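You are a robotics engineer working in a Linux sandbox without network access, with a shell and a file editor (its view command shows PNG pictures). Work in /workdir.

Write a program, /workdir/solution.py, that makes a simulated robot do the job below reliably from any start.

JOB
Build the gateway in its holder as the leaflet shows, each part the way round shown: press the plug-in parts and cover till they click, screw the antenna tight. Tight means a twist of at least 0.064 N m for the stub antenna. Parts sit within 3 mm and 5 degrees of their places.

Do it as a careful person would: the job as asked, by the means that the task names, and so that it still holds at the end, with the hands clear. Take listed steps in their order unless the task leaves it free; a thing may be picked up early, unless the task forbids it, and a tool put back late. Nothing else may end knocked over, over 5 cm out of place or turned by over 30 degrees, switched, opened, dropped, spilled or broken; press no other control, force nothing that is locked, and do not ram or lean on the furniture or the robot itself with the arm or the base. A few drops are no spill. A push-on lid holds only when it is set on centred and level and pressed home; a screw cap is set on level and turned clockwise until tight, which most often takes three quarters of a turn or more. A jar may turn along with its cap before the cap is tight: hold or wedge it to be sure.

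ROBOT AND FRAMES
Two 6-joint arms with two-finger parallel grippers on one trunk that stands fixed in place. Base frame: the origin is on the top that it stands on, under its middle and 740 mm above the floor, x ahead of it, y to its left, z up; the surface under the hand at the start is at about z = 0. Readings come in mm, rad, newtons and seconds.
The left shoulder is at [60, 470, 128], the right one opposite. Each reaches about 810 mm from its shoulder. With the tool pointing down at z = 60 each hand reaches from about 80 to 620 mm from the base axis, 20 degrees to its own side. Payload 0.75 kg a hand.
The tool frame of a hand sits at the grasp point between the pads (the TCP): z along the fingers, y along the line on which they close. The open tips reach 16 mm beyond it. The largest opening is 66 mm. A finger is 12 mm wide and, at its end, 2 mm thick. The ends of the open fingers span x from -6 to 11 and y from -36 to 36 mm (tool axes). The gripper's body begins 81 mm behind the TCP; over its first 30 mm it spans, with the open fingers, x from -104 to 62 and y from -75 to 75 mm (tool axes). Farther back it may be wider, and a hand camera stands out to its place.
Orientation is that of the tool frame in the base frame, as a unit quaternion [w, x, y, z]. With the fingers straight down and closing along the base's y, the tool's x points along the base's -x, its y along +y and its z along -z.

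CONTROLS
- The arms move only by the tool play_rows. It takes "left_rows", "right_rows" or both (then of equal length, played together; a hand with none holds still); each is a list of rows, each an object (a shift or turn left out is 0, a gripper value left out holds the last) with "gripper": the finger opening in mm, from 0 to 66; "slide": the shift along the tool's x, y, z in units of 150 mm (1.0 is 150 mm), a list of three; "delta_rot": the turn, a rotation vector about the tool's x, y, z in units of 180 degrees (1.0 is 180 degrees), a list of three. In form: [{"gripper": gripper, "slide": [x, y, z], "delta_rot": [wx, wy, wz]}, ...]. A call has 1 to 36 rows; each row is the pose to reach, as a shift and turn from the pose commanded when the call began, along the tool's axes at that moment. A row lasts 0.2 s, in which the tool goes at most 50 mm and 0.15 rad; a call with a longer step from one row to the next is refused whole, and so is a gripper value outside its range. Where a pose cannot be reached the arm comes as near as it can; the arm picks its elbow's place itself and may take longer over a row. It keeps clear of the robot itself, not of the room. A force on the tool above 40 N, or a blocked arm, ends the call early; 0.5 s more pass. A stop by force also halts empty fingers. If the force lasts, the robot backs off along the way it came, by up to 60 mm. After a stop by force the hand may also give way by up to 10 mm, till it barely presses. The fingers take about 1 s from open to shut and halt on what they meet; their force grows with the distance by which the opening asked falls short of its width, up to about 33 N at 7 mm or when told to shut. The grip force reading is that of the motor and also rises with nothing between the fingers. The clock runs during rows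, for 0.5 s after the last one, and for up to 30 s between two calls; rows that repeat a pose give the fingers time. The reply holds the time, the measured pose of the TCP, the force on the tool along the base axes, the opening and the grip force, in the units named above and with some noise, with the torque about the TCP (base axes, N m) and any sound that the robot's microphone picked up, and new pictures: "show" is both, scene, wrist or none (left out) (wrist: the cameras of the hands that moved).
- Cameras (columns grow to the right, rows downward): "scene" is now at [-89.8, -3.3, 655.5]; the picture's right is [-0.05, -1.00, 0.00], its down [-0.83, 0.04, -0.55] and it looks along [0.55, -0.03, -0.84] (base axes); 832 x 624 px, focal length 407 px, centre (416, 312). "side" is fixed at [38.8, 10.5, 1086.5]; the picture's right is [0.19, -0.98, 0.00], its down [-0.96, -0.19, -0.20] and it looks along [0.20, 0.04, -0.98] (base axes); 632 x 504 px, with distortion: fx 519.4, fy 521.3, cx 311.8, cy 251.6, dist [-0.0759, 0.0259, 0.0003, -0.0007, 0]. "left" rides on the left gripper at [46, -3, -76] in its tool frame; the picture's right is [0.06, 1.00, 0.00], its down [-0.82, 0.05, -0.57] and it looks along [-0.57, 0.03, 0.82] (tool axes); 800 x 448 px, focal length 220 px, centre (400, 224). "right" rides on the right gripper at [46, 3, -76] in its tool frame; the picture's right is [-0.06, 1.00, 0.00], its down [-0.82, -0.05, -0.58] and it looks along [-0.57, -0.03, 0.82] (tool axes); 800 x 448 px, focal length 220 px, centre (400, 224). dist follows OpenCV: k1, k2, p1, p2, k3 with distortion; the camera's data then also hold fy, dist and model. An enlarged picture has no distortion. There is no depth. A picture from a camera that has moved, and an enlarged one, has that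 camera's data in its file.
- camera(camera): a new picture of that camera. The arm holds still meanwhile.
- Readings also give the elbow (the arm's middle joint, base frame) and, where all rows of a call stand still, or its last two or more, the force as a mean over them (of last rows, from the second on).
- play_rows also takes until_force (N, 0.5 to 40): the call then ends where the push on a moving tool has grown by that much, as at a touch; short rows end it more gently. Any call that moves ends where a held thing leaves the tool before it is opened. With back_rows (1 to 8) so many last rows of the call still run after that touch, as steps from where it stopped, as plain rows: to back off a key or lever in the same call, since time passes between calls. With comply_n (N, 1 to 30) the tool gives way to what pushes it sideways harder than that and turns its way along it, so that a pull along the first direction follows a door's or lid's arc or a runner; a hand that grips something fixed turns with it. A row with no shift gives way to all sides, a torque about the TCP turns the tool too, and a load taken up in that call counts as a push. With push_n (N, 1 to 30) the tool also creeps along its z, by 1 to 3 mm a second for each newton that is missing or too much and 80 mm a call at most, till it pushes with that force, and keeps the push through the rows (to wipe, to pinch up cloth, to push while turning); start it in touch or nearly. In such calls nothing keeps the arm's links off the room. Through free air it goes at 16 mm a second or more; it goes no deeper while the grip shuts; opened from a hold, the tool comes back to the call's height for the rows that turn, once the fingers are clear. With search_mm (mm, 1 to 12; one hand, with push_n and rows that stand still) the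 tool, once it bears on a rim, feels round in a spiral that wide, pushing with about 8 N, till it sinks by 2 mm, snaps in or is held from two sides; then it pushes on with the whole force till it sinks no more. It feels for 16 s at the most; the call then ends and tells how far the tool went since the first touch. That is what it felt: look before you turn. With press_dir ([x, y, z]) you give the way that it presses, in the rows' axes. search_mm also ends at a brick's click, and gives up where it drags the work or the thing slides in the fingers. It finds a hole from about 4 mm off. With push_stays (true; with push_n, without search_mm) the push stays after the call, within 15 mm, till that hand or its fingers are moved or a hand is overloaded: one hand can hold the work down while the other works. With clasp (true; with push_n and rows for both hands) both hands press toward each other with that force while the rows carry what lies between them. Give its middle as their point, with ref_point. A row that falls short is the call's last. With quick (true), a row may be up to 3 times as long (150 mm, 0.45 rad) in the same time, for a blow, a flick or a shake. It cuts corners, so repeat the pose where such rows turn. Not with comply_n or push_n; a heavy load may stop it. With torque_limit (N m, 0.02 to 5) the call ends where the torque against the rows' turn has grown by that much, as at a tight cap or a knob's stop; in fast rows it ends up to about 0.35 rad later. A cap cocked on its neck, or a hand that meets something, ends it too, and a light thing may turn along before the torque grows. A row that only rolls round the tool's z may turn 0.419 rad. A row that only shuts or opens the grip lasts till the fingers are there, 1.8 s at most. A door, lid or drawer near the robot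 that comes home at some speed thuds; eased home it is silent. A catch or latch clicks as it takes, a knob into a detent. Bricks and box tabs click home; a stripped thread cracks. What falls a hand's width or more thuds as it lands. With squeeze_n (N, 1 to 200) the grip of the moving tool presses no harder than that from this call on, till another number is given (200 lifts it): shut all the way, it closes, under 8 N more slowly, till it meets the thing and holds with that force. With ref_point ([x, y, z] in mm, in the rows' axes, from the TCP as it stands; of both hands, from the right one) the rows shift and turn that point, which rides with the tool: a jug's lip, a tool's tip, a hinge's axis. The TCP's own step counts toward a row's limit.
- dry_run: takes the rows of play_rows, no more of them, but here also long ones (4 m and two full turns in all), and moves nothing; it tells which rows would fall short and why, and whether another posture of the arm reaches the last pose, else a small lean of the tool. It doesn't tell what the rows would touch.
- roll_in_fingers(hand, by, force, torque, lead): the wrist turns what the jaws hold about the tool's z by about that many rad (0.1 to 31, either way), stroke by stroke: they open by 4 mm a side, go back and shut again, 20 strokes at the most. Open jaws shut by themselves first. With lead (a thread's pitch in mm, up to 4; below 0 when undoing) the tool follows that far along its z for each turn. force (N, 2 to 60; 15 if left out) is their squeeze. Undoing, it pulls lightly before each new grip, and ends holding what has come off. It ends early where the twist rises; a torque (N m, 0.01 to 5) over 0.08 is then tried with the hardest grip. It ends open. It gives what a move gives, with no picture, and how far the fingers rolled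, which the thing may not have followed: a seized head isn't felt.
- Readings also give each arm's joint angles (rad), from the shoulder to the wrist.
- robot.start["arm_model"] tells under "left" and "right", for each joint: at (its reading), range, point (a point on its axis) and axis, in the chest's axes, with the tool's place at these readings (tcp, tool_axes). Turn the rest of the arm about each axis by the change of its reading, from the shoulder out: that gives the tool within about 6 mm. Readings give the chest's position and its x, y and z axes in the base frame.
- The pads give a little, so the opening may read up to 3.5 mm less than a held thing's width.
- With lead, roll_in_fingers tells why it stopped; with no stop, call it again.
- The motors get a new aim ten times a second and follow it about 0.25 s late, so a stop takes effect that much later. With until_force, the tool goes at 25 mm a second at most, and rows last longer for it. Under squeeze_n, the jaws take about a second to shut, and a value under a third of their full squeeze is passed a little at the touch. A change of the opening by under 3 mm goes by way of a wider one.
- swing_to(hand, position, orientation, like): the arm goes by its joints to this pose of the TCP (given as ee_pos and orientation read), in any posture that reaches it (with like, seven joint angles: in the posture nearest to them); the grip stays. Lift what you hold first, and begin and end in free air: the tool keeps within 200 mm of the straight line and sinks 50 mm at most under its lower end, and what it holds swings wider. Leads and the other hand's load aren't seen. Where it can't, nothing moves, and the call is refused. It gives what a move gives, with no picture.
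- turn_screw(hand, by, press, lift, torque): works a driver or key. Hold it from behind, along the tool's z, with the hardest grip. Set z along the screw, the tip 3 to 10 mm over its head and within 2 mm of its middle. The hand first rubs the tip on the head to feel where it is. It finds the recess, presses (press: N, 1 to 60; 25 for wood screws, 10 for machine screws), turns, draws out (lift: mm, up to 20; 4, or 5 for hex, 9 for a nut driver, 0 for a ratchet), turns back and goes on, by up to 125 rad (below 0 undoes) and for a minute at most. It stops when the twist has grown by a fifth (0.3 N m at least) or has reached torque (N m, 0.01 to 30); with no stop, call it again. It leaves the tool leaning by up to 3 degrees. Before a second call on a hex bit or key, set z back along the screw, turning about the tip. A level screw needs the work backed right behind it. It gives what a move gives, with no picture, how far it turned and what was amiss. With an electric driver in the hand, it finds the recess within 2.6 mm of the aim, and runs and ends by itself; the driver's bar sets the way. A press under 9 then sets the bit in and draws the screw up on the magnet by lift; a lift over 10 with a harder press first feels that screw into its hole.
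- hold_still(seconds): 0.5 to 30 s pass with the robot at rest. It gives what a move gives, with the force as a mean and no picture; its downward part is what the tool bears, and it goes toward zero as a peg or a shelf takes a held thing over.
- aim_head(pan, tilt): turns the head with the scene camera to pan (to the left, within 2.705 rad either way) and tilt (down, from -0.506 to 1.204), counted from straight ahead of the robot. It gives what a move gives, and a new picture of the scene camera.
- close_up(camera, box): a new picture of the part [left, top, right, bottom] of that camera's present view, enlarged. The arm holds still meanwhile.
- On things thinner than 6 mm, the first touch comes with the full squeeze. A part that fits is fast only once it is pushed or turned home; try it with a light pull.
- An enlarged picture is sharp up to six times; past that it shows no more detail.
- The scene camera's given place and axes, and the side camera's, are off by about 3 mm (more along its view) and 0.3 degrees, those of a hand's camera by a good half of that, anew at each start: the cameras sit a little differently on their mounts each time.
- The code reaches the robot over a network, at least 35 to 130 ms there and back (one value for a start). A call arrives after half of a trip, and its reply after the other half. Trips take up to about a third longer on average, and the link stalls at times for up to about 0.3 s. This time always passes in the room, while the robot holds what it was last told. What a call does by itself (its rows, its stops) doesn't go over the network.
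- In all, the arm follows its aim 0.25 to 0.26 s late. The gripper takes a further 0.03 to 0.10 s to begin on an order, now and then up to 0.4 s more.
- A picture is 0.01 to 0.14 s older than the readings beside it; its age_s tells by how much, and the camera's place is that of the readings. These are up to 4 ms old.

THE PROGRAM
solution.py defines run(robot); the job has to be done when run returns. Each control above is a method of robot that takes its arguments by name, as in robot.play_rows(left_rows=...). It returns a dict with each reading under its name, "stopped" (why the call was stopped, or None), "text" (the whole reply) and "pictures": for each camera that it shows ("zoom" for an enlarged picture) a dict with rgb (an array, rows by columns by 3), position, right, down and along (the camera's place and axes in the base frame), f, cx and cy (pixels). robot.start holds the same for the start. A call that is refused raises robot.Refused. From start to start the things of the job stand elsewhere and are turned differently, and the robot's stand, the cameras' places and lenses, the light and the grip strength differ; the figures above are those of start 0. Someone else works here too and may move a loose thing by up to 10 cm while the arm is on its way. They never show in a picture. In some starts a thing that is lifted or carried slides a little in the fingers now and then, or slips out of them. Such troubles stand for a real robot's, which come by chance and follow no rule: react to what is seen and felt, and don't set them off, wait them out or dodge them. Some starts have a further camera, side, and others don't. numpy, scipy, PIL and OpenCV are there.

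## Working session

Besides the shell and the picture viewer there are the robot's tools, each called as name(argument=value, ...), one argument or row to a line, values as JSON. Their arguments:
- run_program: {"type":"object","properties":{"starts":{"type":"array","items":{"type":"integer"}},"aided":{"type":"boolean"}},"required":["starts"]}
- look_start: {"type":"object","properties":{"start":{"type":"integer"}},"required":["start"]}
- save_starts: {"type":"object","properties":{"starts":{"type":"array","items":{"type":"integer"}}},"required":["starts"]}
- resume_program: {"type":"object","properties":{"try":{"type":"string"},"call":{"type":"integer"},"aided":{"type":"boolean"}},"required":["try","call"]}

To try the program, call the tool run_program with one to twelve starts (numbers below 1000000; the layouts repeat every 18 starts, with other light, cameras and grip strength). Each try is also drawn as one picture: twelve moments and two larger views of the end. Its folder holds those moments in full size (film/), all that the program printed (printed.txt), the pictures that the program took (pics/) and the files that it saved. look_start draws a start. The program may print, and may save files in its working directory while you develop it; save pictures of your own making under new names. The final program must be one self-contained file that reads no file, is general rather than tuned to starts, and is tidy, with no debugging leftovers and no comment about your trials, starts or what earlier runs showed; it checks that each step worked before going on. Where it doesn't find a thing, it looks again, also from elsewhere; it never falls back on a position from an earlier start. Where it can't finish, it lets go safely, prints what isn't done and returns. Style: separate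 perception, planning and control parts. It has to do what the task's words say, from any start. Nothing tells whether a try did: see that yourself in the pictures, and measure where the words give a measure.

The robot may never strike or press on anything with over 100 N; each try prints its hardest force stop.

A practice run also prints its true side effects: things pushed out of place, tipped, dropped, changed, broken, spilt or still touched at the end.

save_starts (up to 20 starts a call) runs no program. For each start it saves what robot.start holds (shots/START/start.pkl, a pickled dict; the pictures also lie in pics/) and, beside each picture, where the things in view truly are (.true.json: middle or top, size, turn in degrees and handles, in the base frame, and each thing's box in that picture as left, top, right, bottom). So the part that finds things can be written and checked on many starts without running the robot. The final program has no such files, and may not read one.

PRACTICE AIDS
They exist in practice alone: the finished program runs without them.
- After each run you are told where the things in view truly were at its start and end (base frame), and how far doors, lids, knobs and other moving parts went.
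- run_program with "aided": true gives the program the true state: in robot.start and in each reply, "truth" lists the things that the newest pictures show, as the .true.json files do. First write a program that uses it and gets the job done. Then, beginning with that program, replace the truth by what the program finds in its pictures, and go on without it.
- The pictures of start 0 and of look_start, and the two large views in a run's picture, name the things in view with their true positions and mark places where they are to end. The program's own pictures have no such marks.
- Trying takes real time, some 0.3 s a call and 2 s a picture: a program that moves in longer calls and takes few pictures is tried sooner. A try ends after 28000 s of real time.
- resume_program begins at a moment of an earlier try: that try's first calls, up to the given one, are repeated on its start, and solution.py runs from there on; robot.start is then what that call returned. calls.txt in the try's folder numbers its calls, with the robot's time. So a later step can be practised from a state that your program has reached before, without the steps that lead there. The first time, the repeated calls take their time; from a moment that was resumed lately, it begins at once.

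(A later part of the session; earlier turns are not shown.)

```bash
cd /workdir; cat dev/x8.py; cat dev/k3.py | head -80; cat runs/032_start0/printed.txt | head -120; cat dev/p1.py
```

```text
def run(robot):
    j = Job(_Spy(robot))
    for arm in j.arms: j.eyes.find_mount(arm)
    j.survey(); LOG = []
    def log(arm, tag, look=True):
        if look: j.take_bearings(arm, None, leeway=6)
        r = arm.reply
        LOG.append(dict(tag=tag, side=arm.side, cmd=arm.command.copy(), q=arm.joints.copy(), off=arm.offsets.copy(), F=np.array(r[arm.side + '_wrist_force']), T=np.array(r[arm.side + '_torque']), look=look))
        _pickle.dump(dict(log=LOG, start={k: v for k, v in robot.start.items() if k != 'pictures'}), open('log.pkl', 'wb'))
        _say(tag, 'F', _v(arm.force), 'off', _v(arm.offsets * 1000, 0), 'lag', _v((arm.command - arm.joints) * 1000, 0))
    for arm, spots in ((j.arms[1], [(-30, 0), (50, 0)]), (j.arms[0], [(-50, 0)])):
        j.employ(arm); log(arm, 'first')
        for x, y in spots:
            p = apply(j.holder.pose, (x, y, 11 + 16)); out = (p - arm.chain.shoulder) * (1, 1, 0)
            tool = shift(*p) @ about('z', heading(out)) @ about('y', 180)
            j.go(arm, shift(z=40) @ tool, 8); log(arm, 'hover')
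            arm.settle(shift(z=6) @ tool, DOWN, 1.0); log(arm, 'near')
            off = arm.offsets.copy(); base = arm.aim(tool)
            def to(dx, dy, dz, tag, look):
                goal = arm.chain.joints_for(shift(dx, dy, dz) @ tool) - off
                arm.play(eased(arm.command, goal + arm.lead(goal), (0.3, 0.6, 0.9, 1, 1, 1))); log(arm, tag, look)
            for d in (4, 9, 14, 19, 24, 29, 34):
                if arm.force[2] < 24: to(0, 0, -d, 'down%d' % d, True); last = d
            u = unit(out); v = np.cross(UP, u)
            for a, b in ((-10, 0), (0, 0), (0, 12), (0, -12), (0, 0)):
                w = a * u + b * v; to(w[0], w[1], -last + 4, 'side %d %d' % (a, b), True)
            for d in (12, 4, -6, -25): to(0, 0, -d, 'up%d' % d, True)
            arm.goal = arm.joints
        for dx, dy, dz, tilt in ((0, 0, 200, 0), (-120, 0, 110, 20), (0, -130, 130, -15), (0, 130, 130, 15), (100, 0, 150, -10)):
            p = apply(j.holder.pose, (0, 0, 0)) + (dx, dy, dz); out = (p - arm.chain.shoulder) * (1, 1, 0)
            if np.linalg.norm(out) > 560: continue
            try:
                j.go(arm, shift(*p) @ about('z', heading(out)) @ about('y', 180 + tilt), 66); j.take_bearings(arm, None, leeway=20); log(arm, 'free')
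            except Setback as e: print(e)
    j.recover()
from rp import *
import sys
np.set_printoptions(precision=1,suppress=True,linewidth=220)
def recs2(d):
    R=pickle.load(open(d+'/rec.pkl','rb')); return [Rec(d.split('/')[-1],r,[None]*10000) for r in R]
def jac(c,q):
    T=c.tool_at(q); return np.array([difference(c.tool_at(q+e*1e-5),T)/1e-5 for e in np.eye(6)]).T
def data(d):
    n=int(d.split('start')[1]); st=pickle.load(open(f'/workdir/shots/{n%18}/start.pkl','rb'))
    chest=pose(np.array(st["chest axes"],float).T,st["chest position"]); CH={s:Chain(st['arm_model'][s],chest) for s in ('left','right')}
    H=[t for t in truth(n) if t['name']=='gateway housing'][0]; H=shift(H['centre'][0]+1,H['centre'][1],0)@about('z',H['yaw']); out=[]
    for r in recs2(d):
        if r.name=='fixed': true=H@inverse(r.pose)@r.tool; kind='fixed'
        elif r.name.startswith('again') and r.kind not in (CELL,ANTENNA) and lean(r.pose[:3,2])<12:
            T=[t for t in r.truth or [] if KINDS.get(t['name']) is r.kind and t['foot_top_z'][0]<8 and t['tilt']==0]
            if not T: continue
            t=min(T,key=lambda t:np.linalg.norm(t['centre']-r.pose[:3,3]))
            if np.linalg.norm((t['centre']-r.pose[:3,3])[:2])>35: continue
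            P=min((r.kind.resting(np.eye(4),t['yaw']+y,np.r_[t['centre'][:2],t['foot_top_z'][0]]) for y in (0,180)),key=lambda p:apart(p,r.pose)[1])
            true=P@inverse(r.pose)@r.tool; kind=r.kind.name
        else: continue
        out.append(dict(side=r.side,kind=kind,q=r.joints,true=true,read=CH[r.side].tool_at(r.joints),chain=CH[r.side],hold=r.hold and r.hold[0],holder=r.holder,H=H))
    return out
if __name__=='__main__':
  for d in sys.argv[1:]:
    X=data(d); print(d,'holder est-true',difference(X[0]['holder'],X[0]['H'])*(1,1,1,57,57,57))
    for side in ('left','right'):
        for x in X:
            if x['side']==side and not x['hold']:
                e=difference(x['true'],x['read']); print(side,'%-16s'%x['kind'],x['read'][:3,3].round(),'q',np.round(x['q'],1),'err',e[:3],np.degrees(e[3:]),'tool',np.degrees(x['read'][:3,:3].T@e[3:]),'dq',((x['chain'].joints_for(x['true'])-x['q'])*1000).round())
  9.7 SURVEY main bo [115 261 16] | input m [425 -61 2] | radio m [249 -277 7] | relay [412 43 3] | relay [457 -237 6] | backup  [410 95 6] | cover [362 254 19] | signal  [448 -9 10] lean104 | power t [149 -282 12] | stub an [371 -365 32]
 24.9  fixed o001 0.85 n350 [5.9 0.7 1.3][-2.2 0.3 -0.0] doubt [0.22 0.34]
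 24.9  fixed o002 0.83 n394 [-0.4 -0.2 -0.0][0.1 -0.1 0.0] doubt [0.19 0.29]
 24.9 first F [-4.2 -9.8 -2.6] off [4 -41 73 13 -68 2] lag [4 -11 -13 -1 -4 2]
 27.6  fixed o003 0.86 n363 [-0.3 2.2 0.7][0.2 -1.4 0.1] doubt [0.23 0.22]
 27.6 hover F [-4.7 -12.2 -1.5] off [-6 -36 68 34 -55 -9] lag [9 -11 -15 -5 1 -3]
 29.9  settle x1 [-0.2 0.8 -0.5][0.1 -0.1 0.0]
 29.9  fixed o004 0.81 n387 [0.4 -0.7 0.7][0.0 -0.2 0.0] doubt [0.30 0.19]
 29.9 near F [1.1 0.8 2.5] off [-7 -31 61 38 -51 -9] lag [3 -8 -3 3 1 3]
 32.3  fixed o005 0.79 n400 [-0.3 -0.2 -0.0][-0.1 0.1 0.0] doubt [0.30 0.17]
 32.3 down4 F [1.9 6.3 2.1] off [-7 -32 63 37 -53 -9] lag [-2 -20 1 -3 -7 -1]
 34.7  fixed o006 0.80 n405 [0.3 0.4 0.1][-0.0 0.5 0.0] doubt [0.31 0.17]
 34.7 down9 F [0.3 2.5 6.7] off [-3 -38 73 29 -62 -3] lag [-1 -13 6 -4 -16 -0]
 37.1  fixed o007 0.79 n404 [0.2 -0.0 0.0][0.0 0.1 -0.0] doubt [0.27 0.16]
 37.1 down14 F [-0.9 1.2 12.3] off [-2 -38 74 27 -63 -2] lag [-2 -6 10 -3 -25 -1]
 39.5  fixed o008 0.78 n390 [0.0 -0.2 0.1][0.0 0.2 -0.0] doubt [0.27 0.18]
 39.5 down19 F [-0.5 0.5 15.3] off [-1 -38 74 24 -64 0] lag [-2 7 3 -3 -24 -1]
 41.9  fixed o009 0.78 n395 [0.0 -0.0 0.1][0.2 -0.0 -0.0] doubt [0.27 0.18]
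 41.9 down24 F [-2.9 -7.2 19.5] off [-1 -36 70 23 -60 0] lag [-1 15 4 -3 -31 -1]
 44.3  fixed o010 0.80 n400 [-0.0 0.1 -0.0][-0.1 0.0 0.0] doubt [0.27 0.17]
 44.3 down29 F [-3.7 -7.0 25.8] off [-1 -38 74 23 -64 0] lag [-1 22 10 -3 -42 -1]
 46.8  fixed o011 0.78 n397 [-0.2 -0.9 -0.1][0.2 -0.2 0.0] doubt [0.35 0.20]
 46.8 side -10 0 F [2.6 6.2 15.8] off [-1 -31 61 26 -54 -1] lag [-2 9 22 -2 -8 -1]
 49.2  fixed o012 0.78 n396 [0.1 0.7 0.1][-0.1 0.2 -0.0] doubt [0.27 0.17]
 49.2 side 0 0 F [-9.4 -17.6 19.5] off [-0 -37 72 23 -63 1] lag [-1 24 -8 -5 -19 -0]
 51.6  fixed o013 0.79 n398 [0.0 -0.2 0.0][0.1 -0.1 0.0] doubt [0.30 0.18]
 51.6 side 0 12 F [-4.7 -16.8 18.7] off [-1 -34 67 24 -58 1] lag [19 22 -5 3 -23 7]
 54.0  fixed o014 0.79 n403 [-0.0 0.7 -0.2][-0.1 0.1 -0.1] doubt [0.27 0.17]
 54.0 side 0 -12 F [-7.6 -9.0 20.5] off [-1 -39 76 23 -64 -1] lag [-23 19 -0 -7 -25 -10]
 56.5  fixed o015 0.79 n399 [0.0 -0.2 0.0][-0.0 0.1 0.0] doubt [0.27 0.18]
 56.5 side 0 0 F [-3.5 -9.3 20.5] off [-1 -39 76 23 -65 0] lag [-1 18 2 -6 -28 5]
 59.0  fixed o016 0.77 n394 [-0.0 0.1 0.0][-0.0 -0.1 0.1] doubt [0.27 0.17]
 59.0 up12 F [-5.0 -9.8 5.6] off [-1 -39 76 25 -65 0] lag [-1 -1 -7 -5 -2 4]
 61.4  fixed o017 0.81 n403 [-0.4 -0.6 -0.2][0.0 -0.4 -0.0] doubt [0.28 0.16]
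 61.4 up4 F [-4.9 -8.3 -0.1] off [-4 -34 65 30 -56 -4] lag [-1 -15 -9 -3 -2 4]
 63.8  fixed o018 0.81 n372 [0.2 0.0 0.1][0.1 -0.0 -0.1] doubt [0.29 0.18]
 63.8 up-6 F [-2.1 -3.7 -1.8] off [-3 -32 62 29 -53 -5] lag [-0 -26 -10 -4 -1 3]
 66.2  fixed o019 0.83 n347 [-0.0 -0.0 -0.3][-0.0 -0.1 -0.0] doubt [0.27 0.20]
 66.2 up-25 F [1.5 1.3 -3.9] off [-4 -32 61 31 -52 -7] lag [-1 -42 -14 -2 0 1]
 68.8  fixed o020 0.83 n280 [-1.3 -2.5 -1.7][-0.1 0.3 0.0] doubt [0.22 0.33]
 68.8 hover F [4.6 10.3 -0.9] off [-2 -28 49 26 -48 -3] lag [-2 -32 -5 -0 3 1]
 74.0  settle x3 [0.4 -0.5 0.0][-0.1 0.0 -0.1]
 74.0  fixed o021 0.75 n243 [-0.1 -0.1 1.1][0.0 -0.4 0.1] doubt [0.19 0.26]
 74.0 near F [0.5 1.1 2.8] off [-5 -24 45 33 -45 -7] lag [5 -5 -4 3 -2 2]
 76.4  fixed o022 0.72 n263 [-0.1 -0.2 -0.5][0.1 -0.1 -0.1] doubt [0.21 0.25]
 76.4 down4 F [0.8 2.5 2.2] off [-5 -23 42 34 -41 -10] lag [5 -10 -3 -2 -2 4]
 78.7  fixed o023 0.70 n262 [-0.0 0.4 0.2][-0.2 0.3 -0.2] doubt [0.20 0.25]
 78.7 down9 F [0.1 -0.9 7.4] off [-4 -27 50 30 -50 -10] lag [3 -4 2 1 -9 -2]
 81.1  fixed o024 0.67 n250 [-0.0 0.0 0.1][-0.1 0.2 -0.0] doubt [0.18 0.26]
 81.1 down14 F [-1.8 -4.0 13.7] off [-3 -29 53 27 -54 -8] lag [3 3 7 -1 -21 -1]
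 83.4  fixed o025 0.65 n244 [0.0 -0.0 -0.0][-0.0 -0.1 -0.0] doubt [0.20 0.26]
 83.4 down19 F [-3.3 -7.9 19.4] off [-3 -29 52 29 -53 -10] lag [3 12 10 0 -31 -2]
 85.7  fixed o026 0.64 n230 [0.3 -0.4 -0.1][0.1 0.1 0.1] doubt [0.19 0.25]
 85.7 down24 F [-3.1 -7.3 25.6] off [-1 -27 50 26 -51 -5] lag [4 24 7 -1 -34 0]
 88.0  fixed o027 0.63 n224 [0.0 -0.1 0.1][-0.3 0.0 -0.0] doubt [0.18 0.26]
 88.0 side -10 0 F [3.9 5.8 14.5] off [-2 -30 55 29 -58 -8] lag [4 8 20 1 -2 -2]
 90.4  fixed o028 0.61 n217 [-0.0 0.2 0.0][0.3 0.0 0.1] doubt [0.20 0.26]
 90.4 side 0 0 F [-5.9 -13.4 18.6] off [-1 -27 51 26 -52 -3] lag [4 20 -2 -1 -17 -0]
 92.7  fixed o029 0.63 n223 [0.1 -0.0 -0.0][-0.1 0.0 -0.1] doubt [0.19 0.26]
 92.7 side 0 12 F [-2.8 -13.6 21.1] off [-1 -28 53 26 -54 -4] lag [26 21 -4 7 -16 9]
 95.1  fixed o030 0.63 n229 [-0.0 0.2 0.0][0.1 -0.0 -0.1] doubt [0.18 0.26]
 95.1 side 0 -12 F [-8.1 -6.9 19.4] off [-1 -27 51 26 -51 -5] lag [-20 20 -3 -6 -15 -3]
 97.4  fixed o031 0.63 n224 [-0.0 -0.1 -0.1][-0.0 -0.0 0.1] doubt [0.19 0.26]
 97.4 side 0 0 F [-2.1 -7.2 18.9] off [-1 -27 50 26 -51 -4] lag [4 20 -3 -1 -16 12]
 99.8  fixed o032 0.64 n225 [0.0 -0.0 0.0][0.0 -0.1 0.0] doubt [0.17 0.25]
 99.8 up12 F [-1.9 -6.7 8.5] off [-2 -27 49 27 -50 -4] lag [4 6 -7 -0 0 9]
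102.1  fixed o033 0.74 n252 [-0.6 0.1 -0.4][-0.0 -1.1 -0.1] doubt [0.18 0.24]
102.1 up4 F [-1.9 -5.2 0.3] off [-11 -21 38 47 -35 -24] lag [4 -7 -15 0 6 7]
104.4  fixed o034 0.74 n231 [-0.3 -0.1 0.0][-0.1 0.2 0.0] doubt [0.20 0.26]
104.4 up-6 F [-1.5 -3.3 -2.4] off [-11 -22 40 45 -39 -22] lag [4 -23 -19 -1 6 8]
106.7  fixed o035 0.82 n262 [-0.4 0.2 -0.2][0.0 0.0 0.2] doubt [0.20 0.30]
106.7 up-25 F [-0.4 -0.1 -5.1] off [-11 -23 40 44 -39 -19] lag [4 -33 -19 -0 5 8]
109.5  fixed o036 0.88 n388 [2.9 0.6 0.5][0.5 1.5 0.7] doubt [0.25 0.36]
109.5  fixed o037 0.88 n419 [0.3 0.1 0.1][-0.0 0.1 -0.0] doubt [0.23 0.33]
109.5 free F [-5.4 -13.8 -4.2] off [6 -39 71 15 -57 5] lag [2 -2 -34 -1 14 -2]
112.3  fixed o038 0.77 n218 [0.6 -0.9 2.0][0.0 -0.6 0.0] doubt [0.35 0.41]
112.3  fixed o039 0.77 n256 [-0.2 -0.1 -0.1][0.0 -0.1 0.1] doubt [0.27 0.34]
112.3 free F [-0.3 0.8 2.3] off [3 -31 63 25 -54 3] lag [0 -15 8 2 -2 -7]
116.7  fixed o040 0.80 n235 [-4.4 -2.2 -7.7][0.1 0.2 0.2] doubt [0.42 0.37]
116.7  fixed o041 0.78 n269 [0.0 0.0 0.0][0.0 0.0 -0.0] doubt [0.34 0.30]
116.7 free F [4.4 6.2 0.9] off [-1 -26 30 20 -26 3] lag [-1 -24 -2 -0 -4 4]
125.9  fixed o042 0.82 n363 [-4.4 -5.2 0.1][-2.2 -0.8 1.7] doubt [0.21 0.33]
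125.9  fixed o043 0.79 n393 [0.2 -0.1 0.2][0.1 0.2 -0.0] doubt [0.19 0.29]
125.9 first F [-3.0 5.1 -0.6] off [9 23 -38 6 53 39] lag [-3 -11 -10 0 -6 -4]
128.8  fixed o044 0.81 n256 [0.1 -1.2 -0.3][-0.0 -1.6 0.1] doubt [0.22 0.34]
128.8 hover F [4.4 -9.8 -1.2] off [22 29 -49 -21 71 62] lag [6 -31 -6 -2 0 -2]
133.9  settle x3 [-0.2 -0.2 1.0][0.1 -0.1 -0.5]
133.9  fixed o045 0.69 n230 [0.9 0.4 -0.5][0.2 0.2 0.2] doubt [0.19 0.27]
133.9 near F [-0.2 0.3 2.7] off [19 25 -44 -19 66 61] lag [6 -5 -1 0 -5 1]
136.2  fixed o046 0.72 n263 [0.3 -0.2 -0.1][-0.1 -0.0 0.1] doubt [0.18 0.26]
136.2 down4 F [1.1 -1.8 9.0] off [18 25 -45 -18 69 61] lag [3 -4 -4 -0 -8 -4]
138.6  fixed o047 0.70 n258 [0.2 0.0 0.1][0.1 0.3 0.0] doubt [0.18 0.25]
138.6 down9 F [-1.9 2.0 15.7] off [16 23 -40 -12 63 57] lag [3 5 -2 0 -16 -5]
140.9  fixed o048 0.68 n237 [0.3 0.0 -0.1][0.0 0.1 -0.0] doubt [0.19 0.26]
140.9 down14 F [-3.0 7.0 19.2] off [14 22 -38 -10 61 54] lag [3 13 2 -1 -26 -4]
143.2  fixed o049 0.67 n240 [0.3 0.0 0.1][0.0 0.4 0.1] doubt [0.19 0.27]
143.2 down19 F [-4.3 8.9 25.2] off [11 19 -34 -4 55 50] lag [3 22 5 -2 -36 -1]
145.5  fixed o050 0.66 n238 [-0.1 -0.3 0.3][0.1 -0.2 0.1] doubt [0.17 0.23]
145.5 side -10 0 F [2.7 -5.5 15.0] off [13 19 -32 -8 53 56] lag [4 12 9 -4 10 2]
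147.7  fixed o051 0.67 n237 [0.2 0.2 -0.1][-0.1 0.3 -0.2] doubt [0.18 0.27]
147.7 side 0 0 F [-5.8 13.3 18.7] off [10 19 -32 -1 54 48] lag [3 23 -11 -3 -9 0]
150.1  fixed o052 0.65 n232 [0.1 0.4 -0.2][-0.1 -0.0 0.1] doubt [0.19 0.27]
150.1 side 0 12 F [-9.1 10.8 18.5] off [9 20 -36 -1 57 48] lag [23 22 -11 7 -10 5]
152.3  fixed o053 0.68 n252 [-0.2 -0.7 0.0][0.1 -0.2 -0.1] doubt [0.18 0.25]
152.3 side 0 -12 F [-4.0 14.9 19.6] off [12 19 -34 -6 57 51] lag [-20 19 -6 -7 -15 -8]
154.6  fixed o054 0.65 n231 [0.1 0.1 0.1][-0.1 0.3 0.0] doubt [0.19 0.27]
154.6 side 0 0 F [-5.4 11.1 18.5] off [10 19 -33 -0 56 46] lag [1 19 -5 2 -16 0]
156.9  fixed o055 0.63 n225 [0.1 0.1 -0.1][0.2 -0.0 0.0] doubt [0.20 0.28]
156.9 up12 F [-5.1 9.7 14.8] off [10 17 -30 -2 52 48] lag [1 13 -5 2 -12 0]
159.2  fixed o056 0.69 n256 [-0.0 0.1 0.2][-0.2 0.1 0.0] doubt [0.18 0.26]
159.2 up4 F [-4.2 6.0 5.6] off [9 19 -33 0 55 46] lag [1 -2 -8 3 1 -0]
161.6  fixed o057 0.74 n246 [-0.8 0.4 -0.5][-0.0 -0.9 -0.1] doubt [0.19 0.28]
161.6 up-6 F [-2.7 3.7 -1.0] off [17 26 -46 -14 69 57] lag [1 -16 -18 4 2 -2]
164.1  fixed o058 0.83 n252 [-0.1 0.1 0.2][0.1 -0.0 -0.0] doubt [0.20 0.30]
164.1 up-25 F [-0.3 -0.4 -4.7] off [17 25 -44 -16 66 58] lag [1 -35 -13 1 -1 1]
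167.1  fixed o059 0.88 n386 [0.2 5.2 -0.3][-0.8 1.5 -1.1] doubt [0.24 0.38]
167.1  fixed o060 0.88 n417 [-0.0 0.2 0.1][-0.0 0.0 0.0] doubt [0.21 0.34]
167.1 free F [-5.3 12.8 -5.6] off [1 65 -117 15 101 31] lag [-4 -5 -20 -0 -1 2]
169.8  fixed o061 0.79 n223 [-2.4 -6.4 -0.6][0.2 -0.4 -0.1] doubt [0.33 0.41]
169.8  fixed o062 0.79 n267 [-0.1 -0.1 0.1][-0.0 -0.0 -0.0] doubt [0.25 0.32]
from lib import *
import sys
class Rb: pass
def setup(s):
    rb=Rb(); rb.start=pickle.load(open(f'/workdir/shots/{s}/start.pkl','rb')); j=Job(rb); tr=truth(s); used=[]
    for th in j.things:
        t=[t for t in tr if KINDS.get(t['name']) is th.kind and t not in used][0]; used.append(t); k=th.kind
        c=np.array(t['centre'],float); c[2]=t['foot_top_z'][0] if k is not HOLDER else 0
        th.pose=k.resting(about('x',90) if t['tilt']>60 else np.eye(4),t['yaw'],c) if k is not LEAFLET else shift(*c[:2],0)@about('z',t['yaw'])
    mat=[t for t in tr if t['name']=='kitting mat'][0]
    def bare(spot,r):
        l=apply(inverse(shift(*mat['centre'])@about('z',mat['yaw'])),spot)
        return np.abs(l[:2]).max()>110+r and j.planner.room().clearance(Bulk(_disc(r),8),shift(*spot),-30)>0
    return j,bare
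def _disc(r):
    m=Model(); m.prism(circle(0,0,2*r),0,10,None); return m
if __name__=='__main__':
  for s in [int(a) for a in sys.argv[1:]] or range(18):
    j,bare=setup(s); o=[]; t0=time.time()
    if s==0:
        for a in j.arms: print(apart(a.tool,a.reading),a.joints,a.chain.upper,a.chain.fore,a.chain.hand)
    for p in j.parts:
        for i in range(4):
            m=j.planner.plan(p,j.holder.pose@p.seat,bare)
            if m is None: o.append(p.kind.name[:5]+' NONE'); break
            o.append('%s %s%.0f/%.0f%s c%.0f'%(p.kind.name[:4] if p.kind.small else p.kind.name[-5:],m.arm.side[0],m.grip.width,lean(-m.grip.tool[:3,2]),'' if m.final else ' STAGE',m.cost)); p.pose=m.target
            if m.final: break
        p.pose=j.holder.pose@p.seat; p.fitted=True
    print(s,'%.0fs'%(time.time()-t0),' | '.join(o),flush=True)
```

View /workdir/start0/pics/000_scene.png

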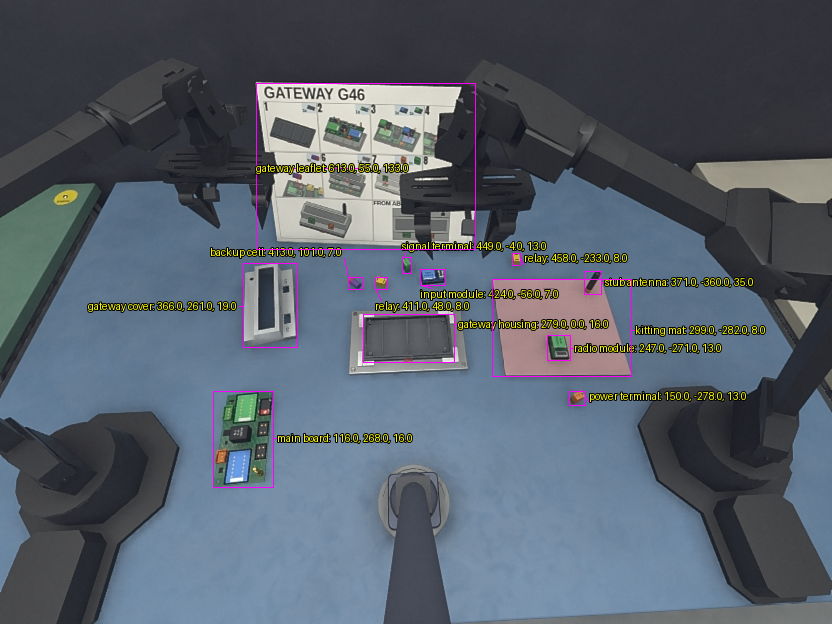

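```bash
cd /workdir; for d in runs/031_start1 runs/031_start3; do echo == $d; grep -E "^ *[0-9.]+ +(press|rub|touch|CHECK|twist)|Setback|heard" $d/printed.txt | cut -c1-170 | head -90; done
```

```text
== runs/031_start1
Setback with the main board: it is not where it was
 86.2  rub [3.8 1.3 11.3][-0.3 -0.6 -0.1] F [5.5 -10.4 0.7] -
118.0  rub [4.1 0.9 11.3][-0.3 -0.6 -0.2] F [6.8 -10.7 2.2] -
142.8  rub [4.3 1.3 11.8][-0.3 -0.6 -0.1] F [5.6 -10.4 2.8] -
Setback with the main board: it does not go into its seat
Setback while clearing the hands: the left arm was stopped: stopped in row 4 (left hand): the force on the tool passed its limit at 40 N (the readings are from after the 
220.1  rub [1.9 -0.4 10.2][-0.3 -0.2 -0.1] F [6.3 -9.2 2.6] -
239.0  rub [3.0 -0.4 10.8][-0.5 -0.3 -0.1] F [6.1 -9.5 2.5] -
261.8  rub [-1.8 -1.7 3.9][-0.3 -0.1 -0.2] F [3.1 -10.0 3.3] -
Setback with the main board: it does not go into its seat
281.1  touch [1.4 1.1 -0.6][0.1 0.1 0.2] F [-2.7 4.7 25.9]
Setback with the main board: it did not come along
Setback while clearing the hands: the left arm was stopped: stopped in row 1 (left hand): the held thing left the tool; the commanded pose is now the measured one
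377.5  rub [-4.0 -3.7 7.5][-0.6 -0.5 -0.7] F [5.3 -13.5 2.3] -
400.5  rub [3.9 1.5 12.1][0.1 -0.5 -0.2] F [6.5 -9.1 1.7] -
425.6  rub [2.2 -0.1 9.7][-0.4 -0.5 0.1] F [5.9 -9.8 2.5] -
Setback with the main board: it does not go into its seat
Setback while clearing the hands: the left arm was stopped: stopped in row 4 (left hand): the force on the tool passed its limit at 40 N (the readings are from after the 
519.1  rub [3.9 0.1 19.0][-0.6 -0.7 -0.2] F [6.1 -9.6 3.1] -
551.5  rub [4.9 -2.3 18.3][-0.9 -0.9 -0.1] F [6.1 -9.2 4.1] -
584.4  rub [4.1 -0.8 19.5][-0.8 -0.9 -0.1] F [5.6 -9.1 4.0] -
Setback with the main board: it does not go into its seat
Setback while clearing the hands: the left arm was stopped: stopped in row 4 (left hand): the force on the tool passed its limit at 40 N (the readings are from after the 
676.5  rub [2.6 0.4 19.8][-0.6 -0.8 -0.1] F [5.3 -9.8 3.7] -
709.4  rub [3.2 -0.3 18.5][-0.8 -0.7 0.2] F [6.3 -8.6 3.6] -
742.0  rub [3.9 0.0 19.3][-0.9 -0.9 0.0] F [6.2 -8.3 3.3] -
Setback with the main board: it does not go into its seat
Setback while clearing the hands: the left arm was stopped: stopped in row 4 (left hand): the force on the tool passed its limit at 40 N (the readings are from after the 
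837.4  rub [2.8 -0.4 12.1][-0.7 -0.6 -0.3] F [6.1 -9.5 3.7] -
862.2  rub [1.8 -0.5 12.2][-0.6 -0.7 -0.4] F [5.1 -10.5 2.5] -
887.2  rub [2.0 -1.4 12.1][-0.9 -0.7 -0.1] F [5.0 -9.5 4.1] -
Setback with the main board: it does not go into its seat
Setback while clearing the hands: the left arm was stopped: stopped in row 4 (left hand): the force on the tool passed its limit at 40 N (the readings are from after the 
Setback while clearing the hands: the left arm was stopped: stopped in row 3 (left hand): the force on the tool passed its limit at 43 N (the readings are from after the 
998.6  rub [3.5 0.4 10.2][-0.3 -0.3 -0.0] F [6.1 -9.6 2.3] -
1016.3  rub [2.8 -0.7 11.0][-0.4 -0.3 0.1] F [6.3 -9.9 1.9] -
1036.3  rub [3.0 0.3 10.9][-0.4 -0.3 0.1] F [6.5 -10.3 2.5] -
Setback with the main board: it does not go into its seat
Setback while clearing the hands: the left arm was stopped: stopped in row 1 (left hand): the held thing left the tool; the commanded pose is now the measured one
1119.6  rub [1.9 0.1 16.6][-0.6 -0.7 -0.1] F [6.0 -9.7 3.8] -
1151.7  rub [3.0 -1.5 17.6][-0.8 -0.9 -0.1] F [4.6 -10.0 4.1] -
1184.4  rub [3.4 -0.9 19.8][-0.8 -0.8 0.1] F [6.4 -9.0 3.4] -
Setback with the main board: it does not go into its seat
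1202.9  touch [0.6 0.9 6.4][-0.1 -0.2 0.1] F [-6.1 8.8 37.5]
Setback with the main board: the left arm was stopped: stopped in row 4 (left hand): the force on the tool passed its limit at 40 N (the readings are from after the stop)
Setback while clearing the hands: the left arm was stopped: out of reach
Setback while clearing the hands: the left arm was stopped: out of reach
Setback while clearing the hands: the left arm was stopped: out of reach
1331.3 CHECK main board True TRUE-est [0.0 0.1 0.0] yaw -90.0 tilt 0 foot 17.0
Setback with the input module: it is not where it was
1384.1   text: heard: snap
1385.7  press 22 [-0.3 0.5 -1.3][-0.0 0.0 -0.2] F [4.1 8.7 8.3] click
1390.1 CHECK input module True TRUE-est [-0.5 -1.0 -0.1] yaw -90.0 tilt 0 foot 20.0
1417.0   text: heard: snap
1418.6  press 22 [-0.5 0.1 -2.2][0.0 0.1 0.2] F [2.4 2.9 5.7] click
1422.8 CHECK radio module True TRUE-est [0.5 0.0 -0.1] yaw -90.0 tilt 0 foot 20.0
1457.9   text: heard: snap
1459.5  press 22 [0.4 0.7 0.2][0.2 -0.1 0.1] F [0.6 1.0 4.1] click
1463.6 CHECK relay True TRUE-est [0.0 0.0 -0.0] yaw -90.0 tilt 0 foot 20.0
1497.5   text: heard: snap
1499.1  press 22 [0.2 1.1 -1.1][0.0 -0.2 -0.3] F [2.4 -2.5 6.5] click
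1503.7 CHECK relay True TRUE-est [0.0 1.0 -0.0] yaw -90.0 tilt 0 foot 20.0
1554.4  rub [-0.3 0.6 3.9][0.3 -0.3 0.3] F [-7.7 -13.5 2.3] -
1561.2  press 22 [0.5 3.5 0.8][1.4 -0.6 0.4] F [-2.4 -5.9 18.2] -
Setback with the backup cell: the right arm cannot reach that far
Setback while clearing the hands: the right arm was stopped: stopped in row 9 (right hand): the held thing left the tool; the commanded pose is now the measured one
1618.5  touch [-0.2 -1.5 -1.3][-0.3 -0.6 -0.5] F [-1.8 3.0 14.7]
1651.4   text: heard: snap
1652.8  press 22 [0.5 -2.0 -3.4][-0.7 -0.1 -0.0] F [-1.6 4.9 13.0] click
1656.7 CHECK backup cell True TRUE-est [1.0 -2.6 -0.2] yaw -90.0 tilt 131 foot 17.0
1690.6  rub [-0.5 0.0 0.1][0.2 -0.1 -0.1] F [5.4 -8.3 1.6] -
1692.0   text: heard: snap
1693.4  press 30 [-0.9 0.7 -1.1][0.0 -0.1 -0.2] F [-0.7 0.8 15.2] click
1697.9 CHECK cover True TRUE-est [0.0 0.0 0.1] yaw -90.0 tilt 0 foot 16.0
1736.7   text: heard: snap
1738.2  press 22 [2.8 1.5 0.1][0.5 -1.0 0.2] F [0.4 2.9 9.1] click
1742.3 CHECK signal terminal True TRUE-est [0.0 0.0 0.5] yaw 90.0 tilt 0 foot 20.0
Setback with the power terminal: it is not seen in the fingers as planned
1781.8  touch [-0.2 2.8 1.6][0.5 0.0 0.3] F [0.0 -2.4 19.3]
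Setback with the power terminal: it is not seen in the fingers as planned
1850.3  touch [1.4 2.5 -16.6][0.4 -0.4 0.6] F [0.6 -1.5 19.8]
== runs/031_start3
 65.9  rub [2.2 -0.8 10.1][-0.5 -0.4 -0.1] F [6.7 -8.6 1.2] -
 85.5  rub [-1.0 -1.7 1.4][0.0 0.0 -0.1] F [5.4 -9.2 -2.2] -
 91.7 CHECK main board True TRUE-est [0.1 0.1 0.0] yaw -90.0 tilt 0 foot 17.0
126.4   text: heard: snap
127.8  press 22 [-0.2 -0.9 -0.9][-0.3 -0.1 0.0] F [3.7 -5.9 10.6] click
132.1 CHECK input module True TRUE-est [-0.5 1.0 -0.1] yaw -90.0 tilt 0 foot 20.0
182.5   text: heard: snap
183.9  press 22 [-0.1 1.5 -1.9][0.2 -0.2 0.2] F [2.0 4.0 9.8] click
188.6 CHECK radio module True TRUE-est [-0.5 1.0 -0.1] yaw -90.0 tilt 0 foot 20.0
227.4   text: heard: snap
229.1  press 22 [-0.0 1.0 -0.2][0.3 0.1 0.1] F [-0.9 -1.9 6.4] click
233.4 CHECK relay True TRUE-est [-1.0 1.0 -0.0] yaw 90.0 tilt 0 foot 20.0
Setback with the relay: it is not where it was
291.7   text: heard: snap
293.3  press 22 [0.3 0.1 -0.6][-0.0 -0.1 0.1] F [4.8 -6.4 9.4] click
297.7 CHECK relay True TRUE-est [-1.0 0.0 -0.0] yaw -90.0 tilt 0 foot 20.0
347.4  rub [-0.5 1.5 2.5][0.5 -0.2 0.2] F [-5.6 -9.1 5.0] -
354.6  press 22 [1.1 7.1 -2.5][2.1 -0.3 -0.2] F [1.0 -0.1 15.3] -
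375.0  rub [-1.0 1.6 1.7][0.5 -0.0 0.1] F [-6.3 -11.9 7.5] -
382.1  press 22 [-0.1 4.7 -1.3][1.8 -0.4 0.1] F [-0.5 -1.4 17.7] -
410.9  rub [-1.2 0.2 2.1][-0.1 0.0 -0.1] F [-6.6 -14.1 2.5] -
418.4  press 22 [-0.2 3.8 -0.7][1.6 -0.7 0.1] F [0.9 0.8 13.2] -
Setback with the backup cell: it does not go into its seat
Setback while clearing the hands: the right arm cannot reach that far
Setback while clearing the hands: the right arm cannot reach that far
Setback while clearing the hands: the right arm cannot reach that far
480.7  rub [0.6 -2.1 2.3][-0.3 -0.2 -0.3] F [3.5 -6.4 -1.6] -
487.9  press 22 [1.3 -3.2 -1.0][-0.9 -0.5 -0.1] F [-6.3 7.0 26.2] -
Setback with the backup cell: the hand's camera does not make out the holder
514.5  touch [-0.2 0.1 -0.4][0.1 0.3 -0.1] F [-1.2 -2.7 9.6]
573.7  rub [-0.2 -0.5 2.3][-0.4 -0.4 -0.0] F [8.0 -8.7 1.6] -
576.6   text: heard: snap
578.1  press 22 [-0.1 -0.4 -2.7][-0.2 -0.3 0.2] F [0.4 0.9 17.6] click
582.4 CHECK backup cell True TRUE-est [0.0 -1.6 -0.2] yaw -90.0 tilt 4 foot 19.0
630.4   text: heard: snap
631.8  press 30 [0.6 -0.4 -2.1][-0.0 0.0 -0.1] F [3.1 -3.8 9.8] click
636.5 CHECK cover True TRUE-est [0.0 0.0 0.1] yaw -90.0 tilt 0 foot 16.0
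Setback with the signal terminal: the hand's camera does not make out the holder
702.5  touch [1.1 1.8 -3.0][0.8 -0.1 -0.3] F [-2.3 -1.4 11.5]
770.4   text: heard: snap
772.4  press 22 [-0.4 0.5 1.6][0.2 -0.6 0.3] F [0.2 0.3 5.2] click
776.8 CHECK signal terminal True TRUE-est [0.0 1.0 0.5] yaw 90.0 tilt 0 foot 20.0
814.9   text: heard: snap
817.0  press 22 [-0.6 -1.3 -0.5][0.0 -0.2 0.2] F [-0.3 -1.9 4.7] click
821.1 CHECK power terminal True TRUE-est [0.0 0.0 0.5] yaw -90.0 tilt 0 foot 20.0
864.2  touch [-0.4 1.7 6.0][0.0 -0.2 -0.1] F [3.8 7.1 3.2]
Setback with the stub antenna: it is no longer under the hand
Setback with the stub antenna: there is no way to grip it
Setback with the stub antenna: there is no way to grip it
Setback with the stub antenna: there is no way to grip it
Setback with the stub antenna: there is no way to grip it
Setback with the stub antenna: there is no way to grip it
Setback with the stub antenna: there is no way to grip it
Setback with the stub antenna: there is no way to grip it
Setback with the stub antenna: there is no way to grip it
Setback with the stub antenna: there is no way to grip it
Setback with the stub antenna: there is no way to grip it
```

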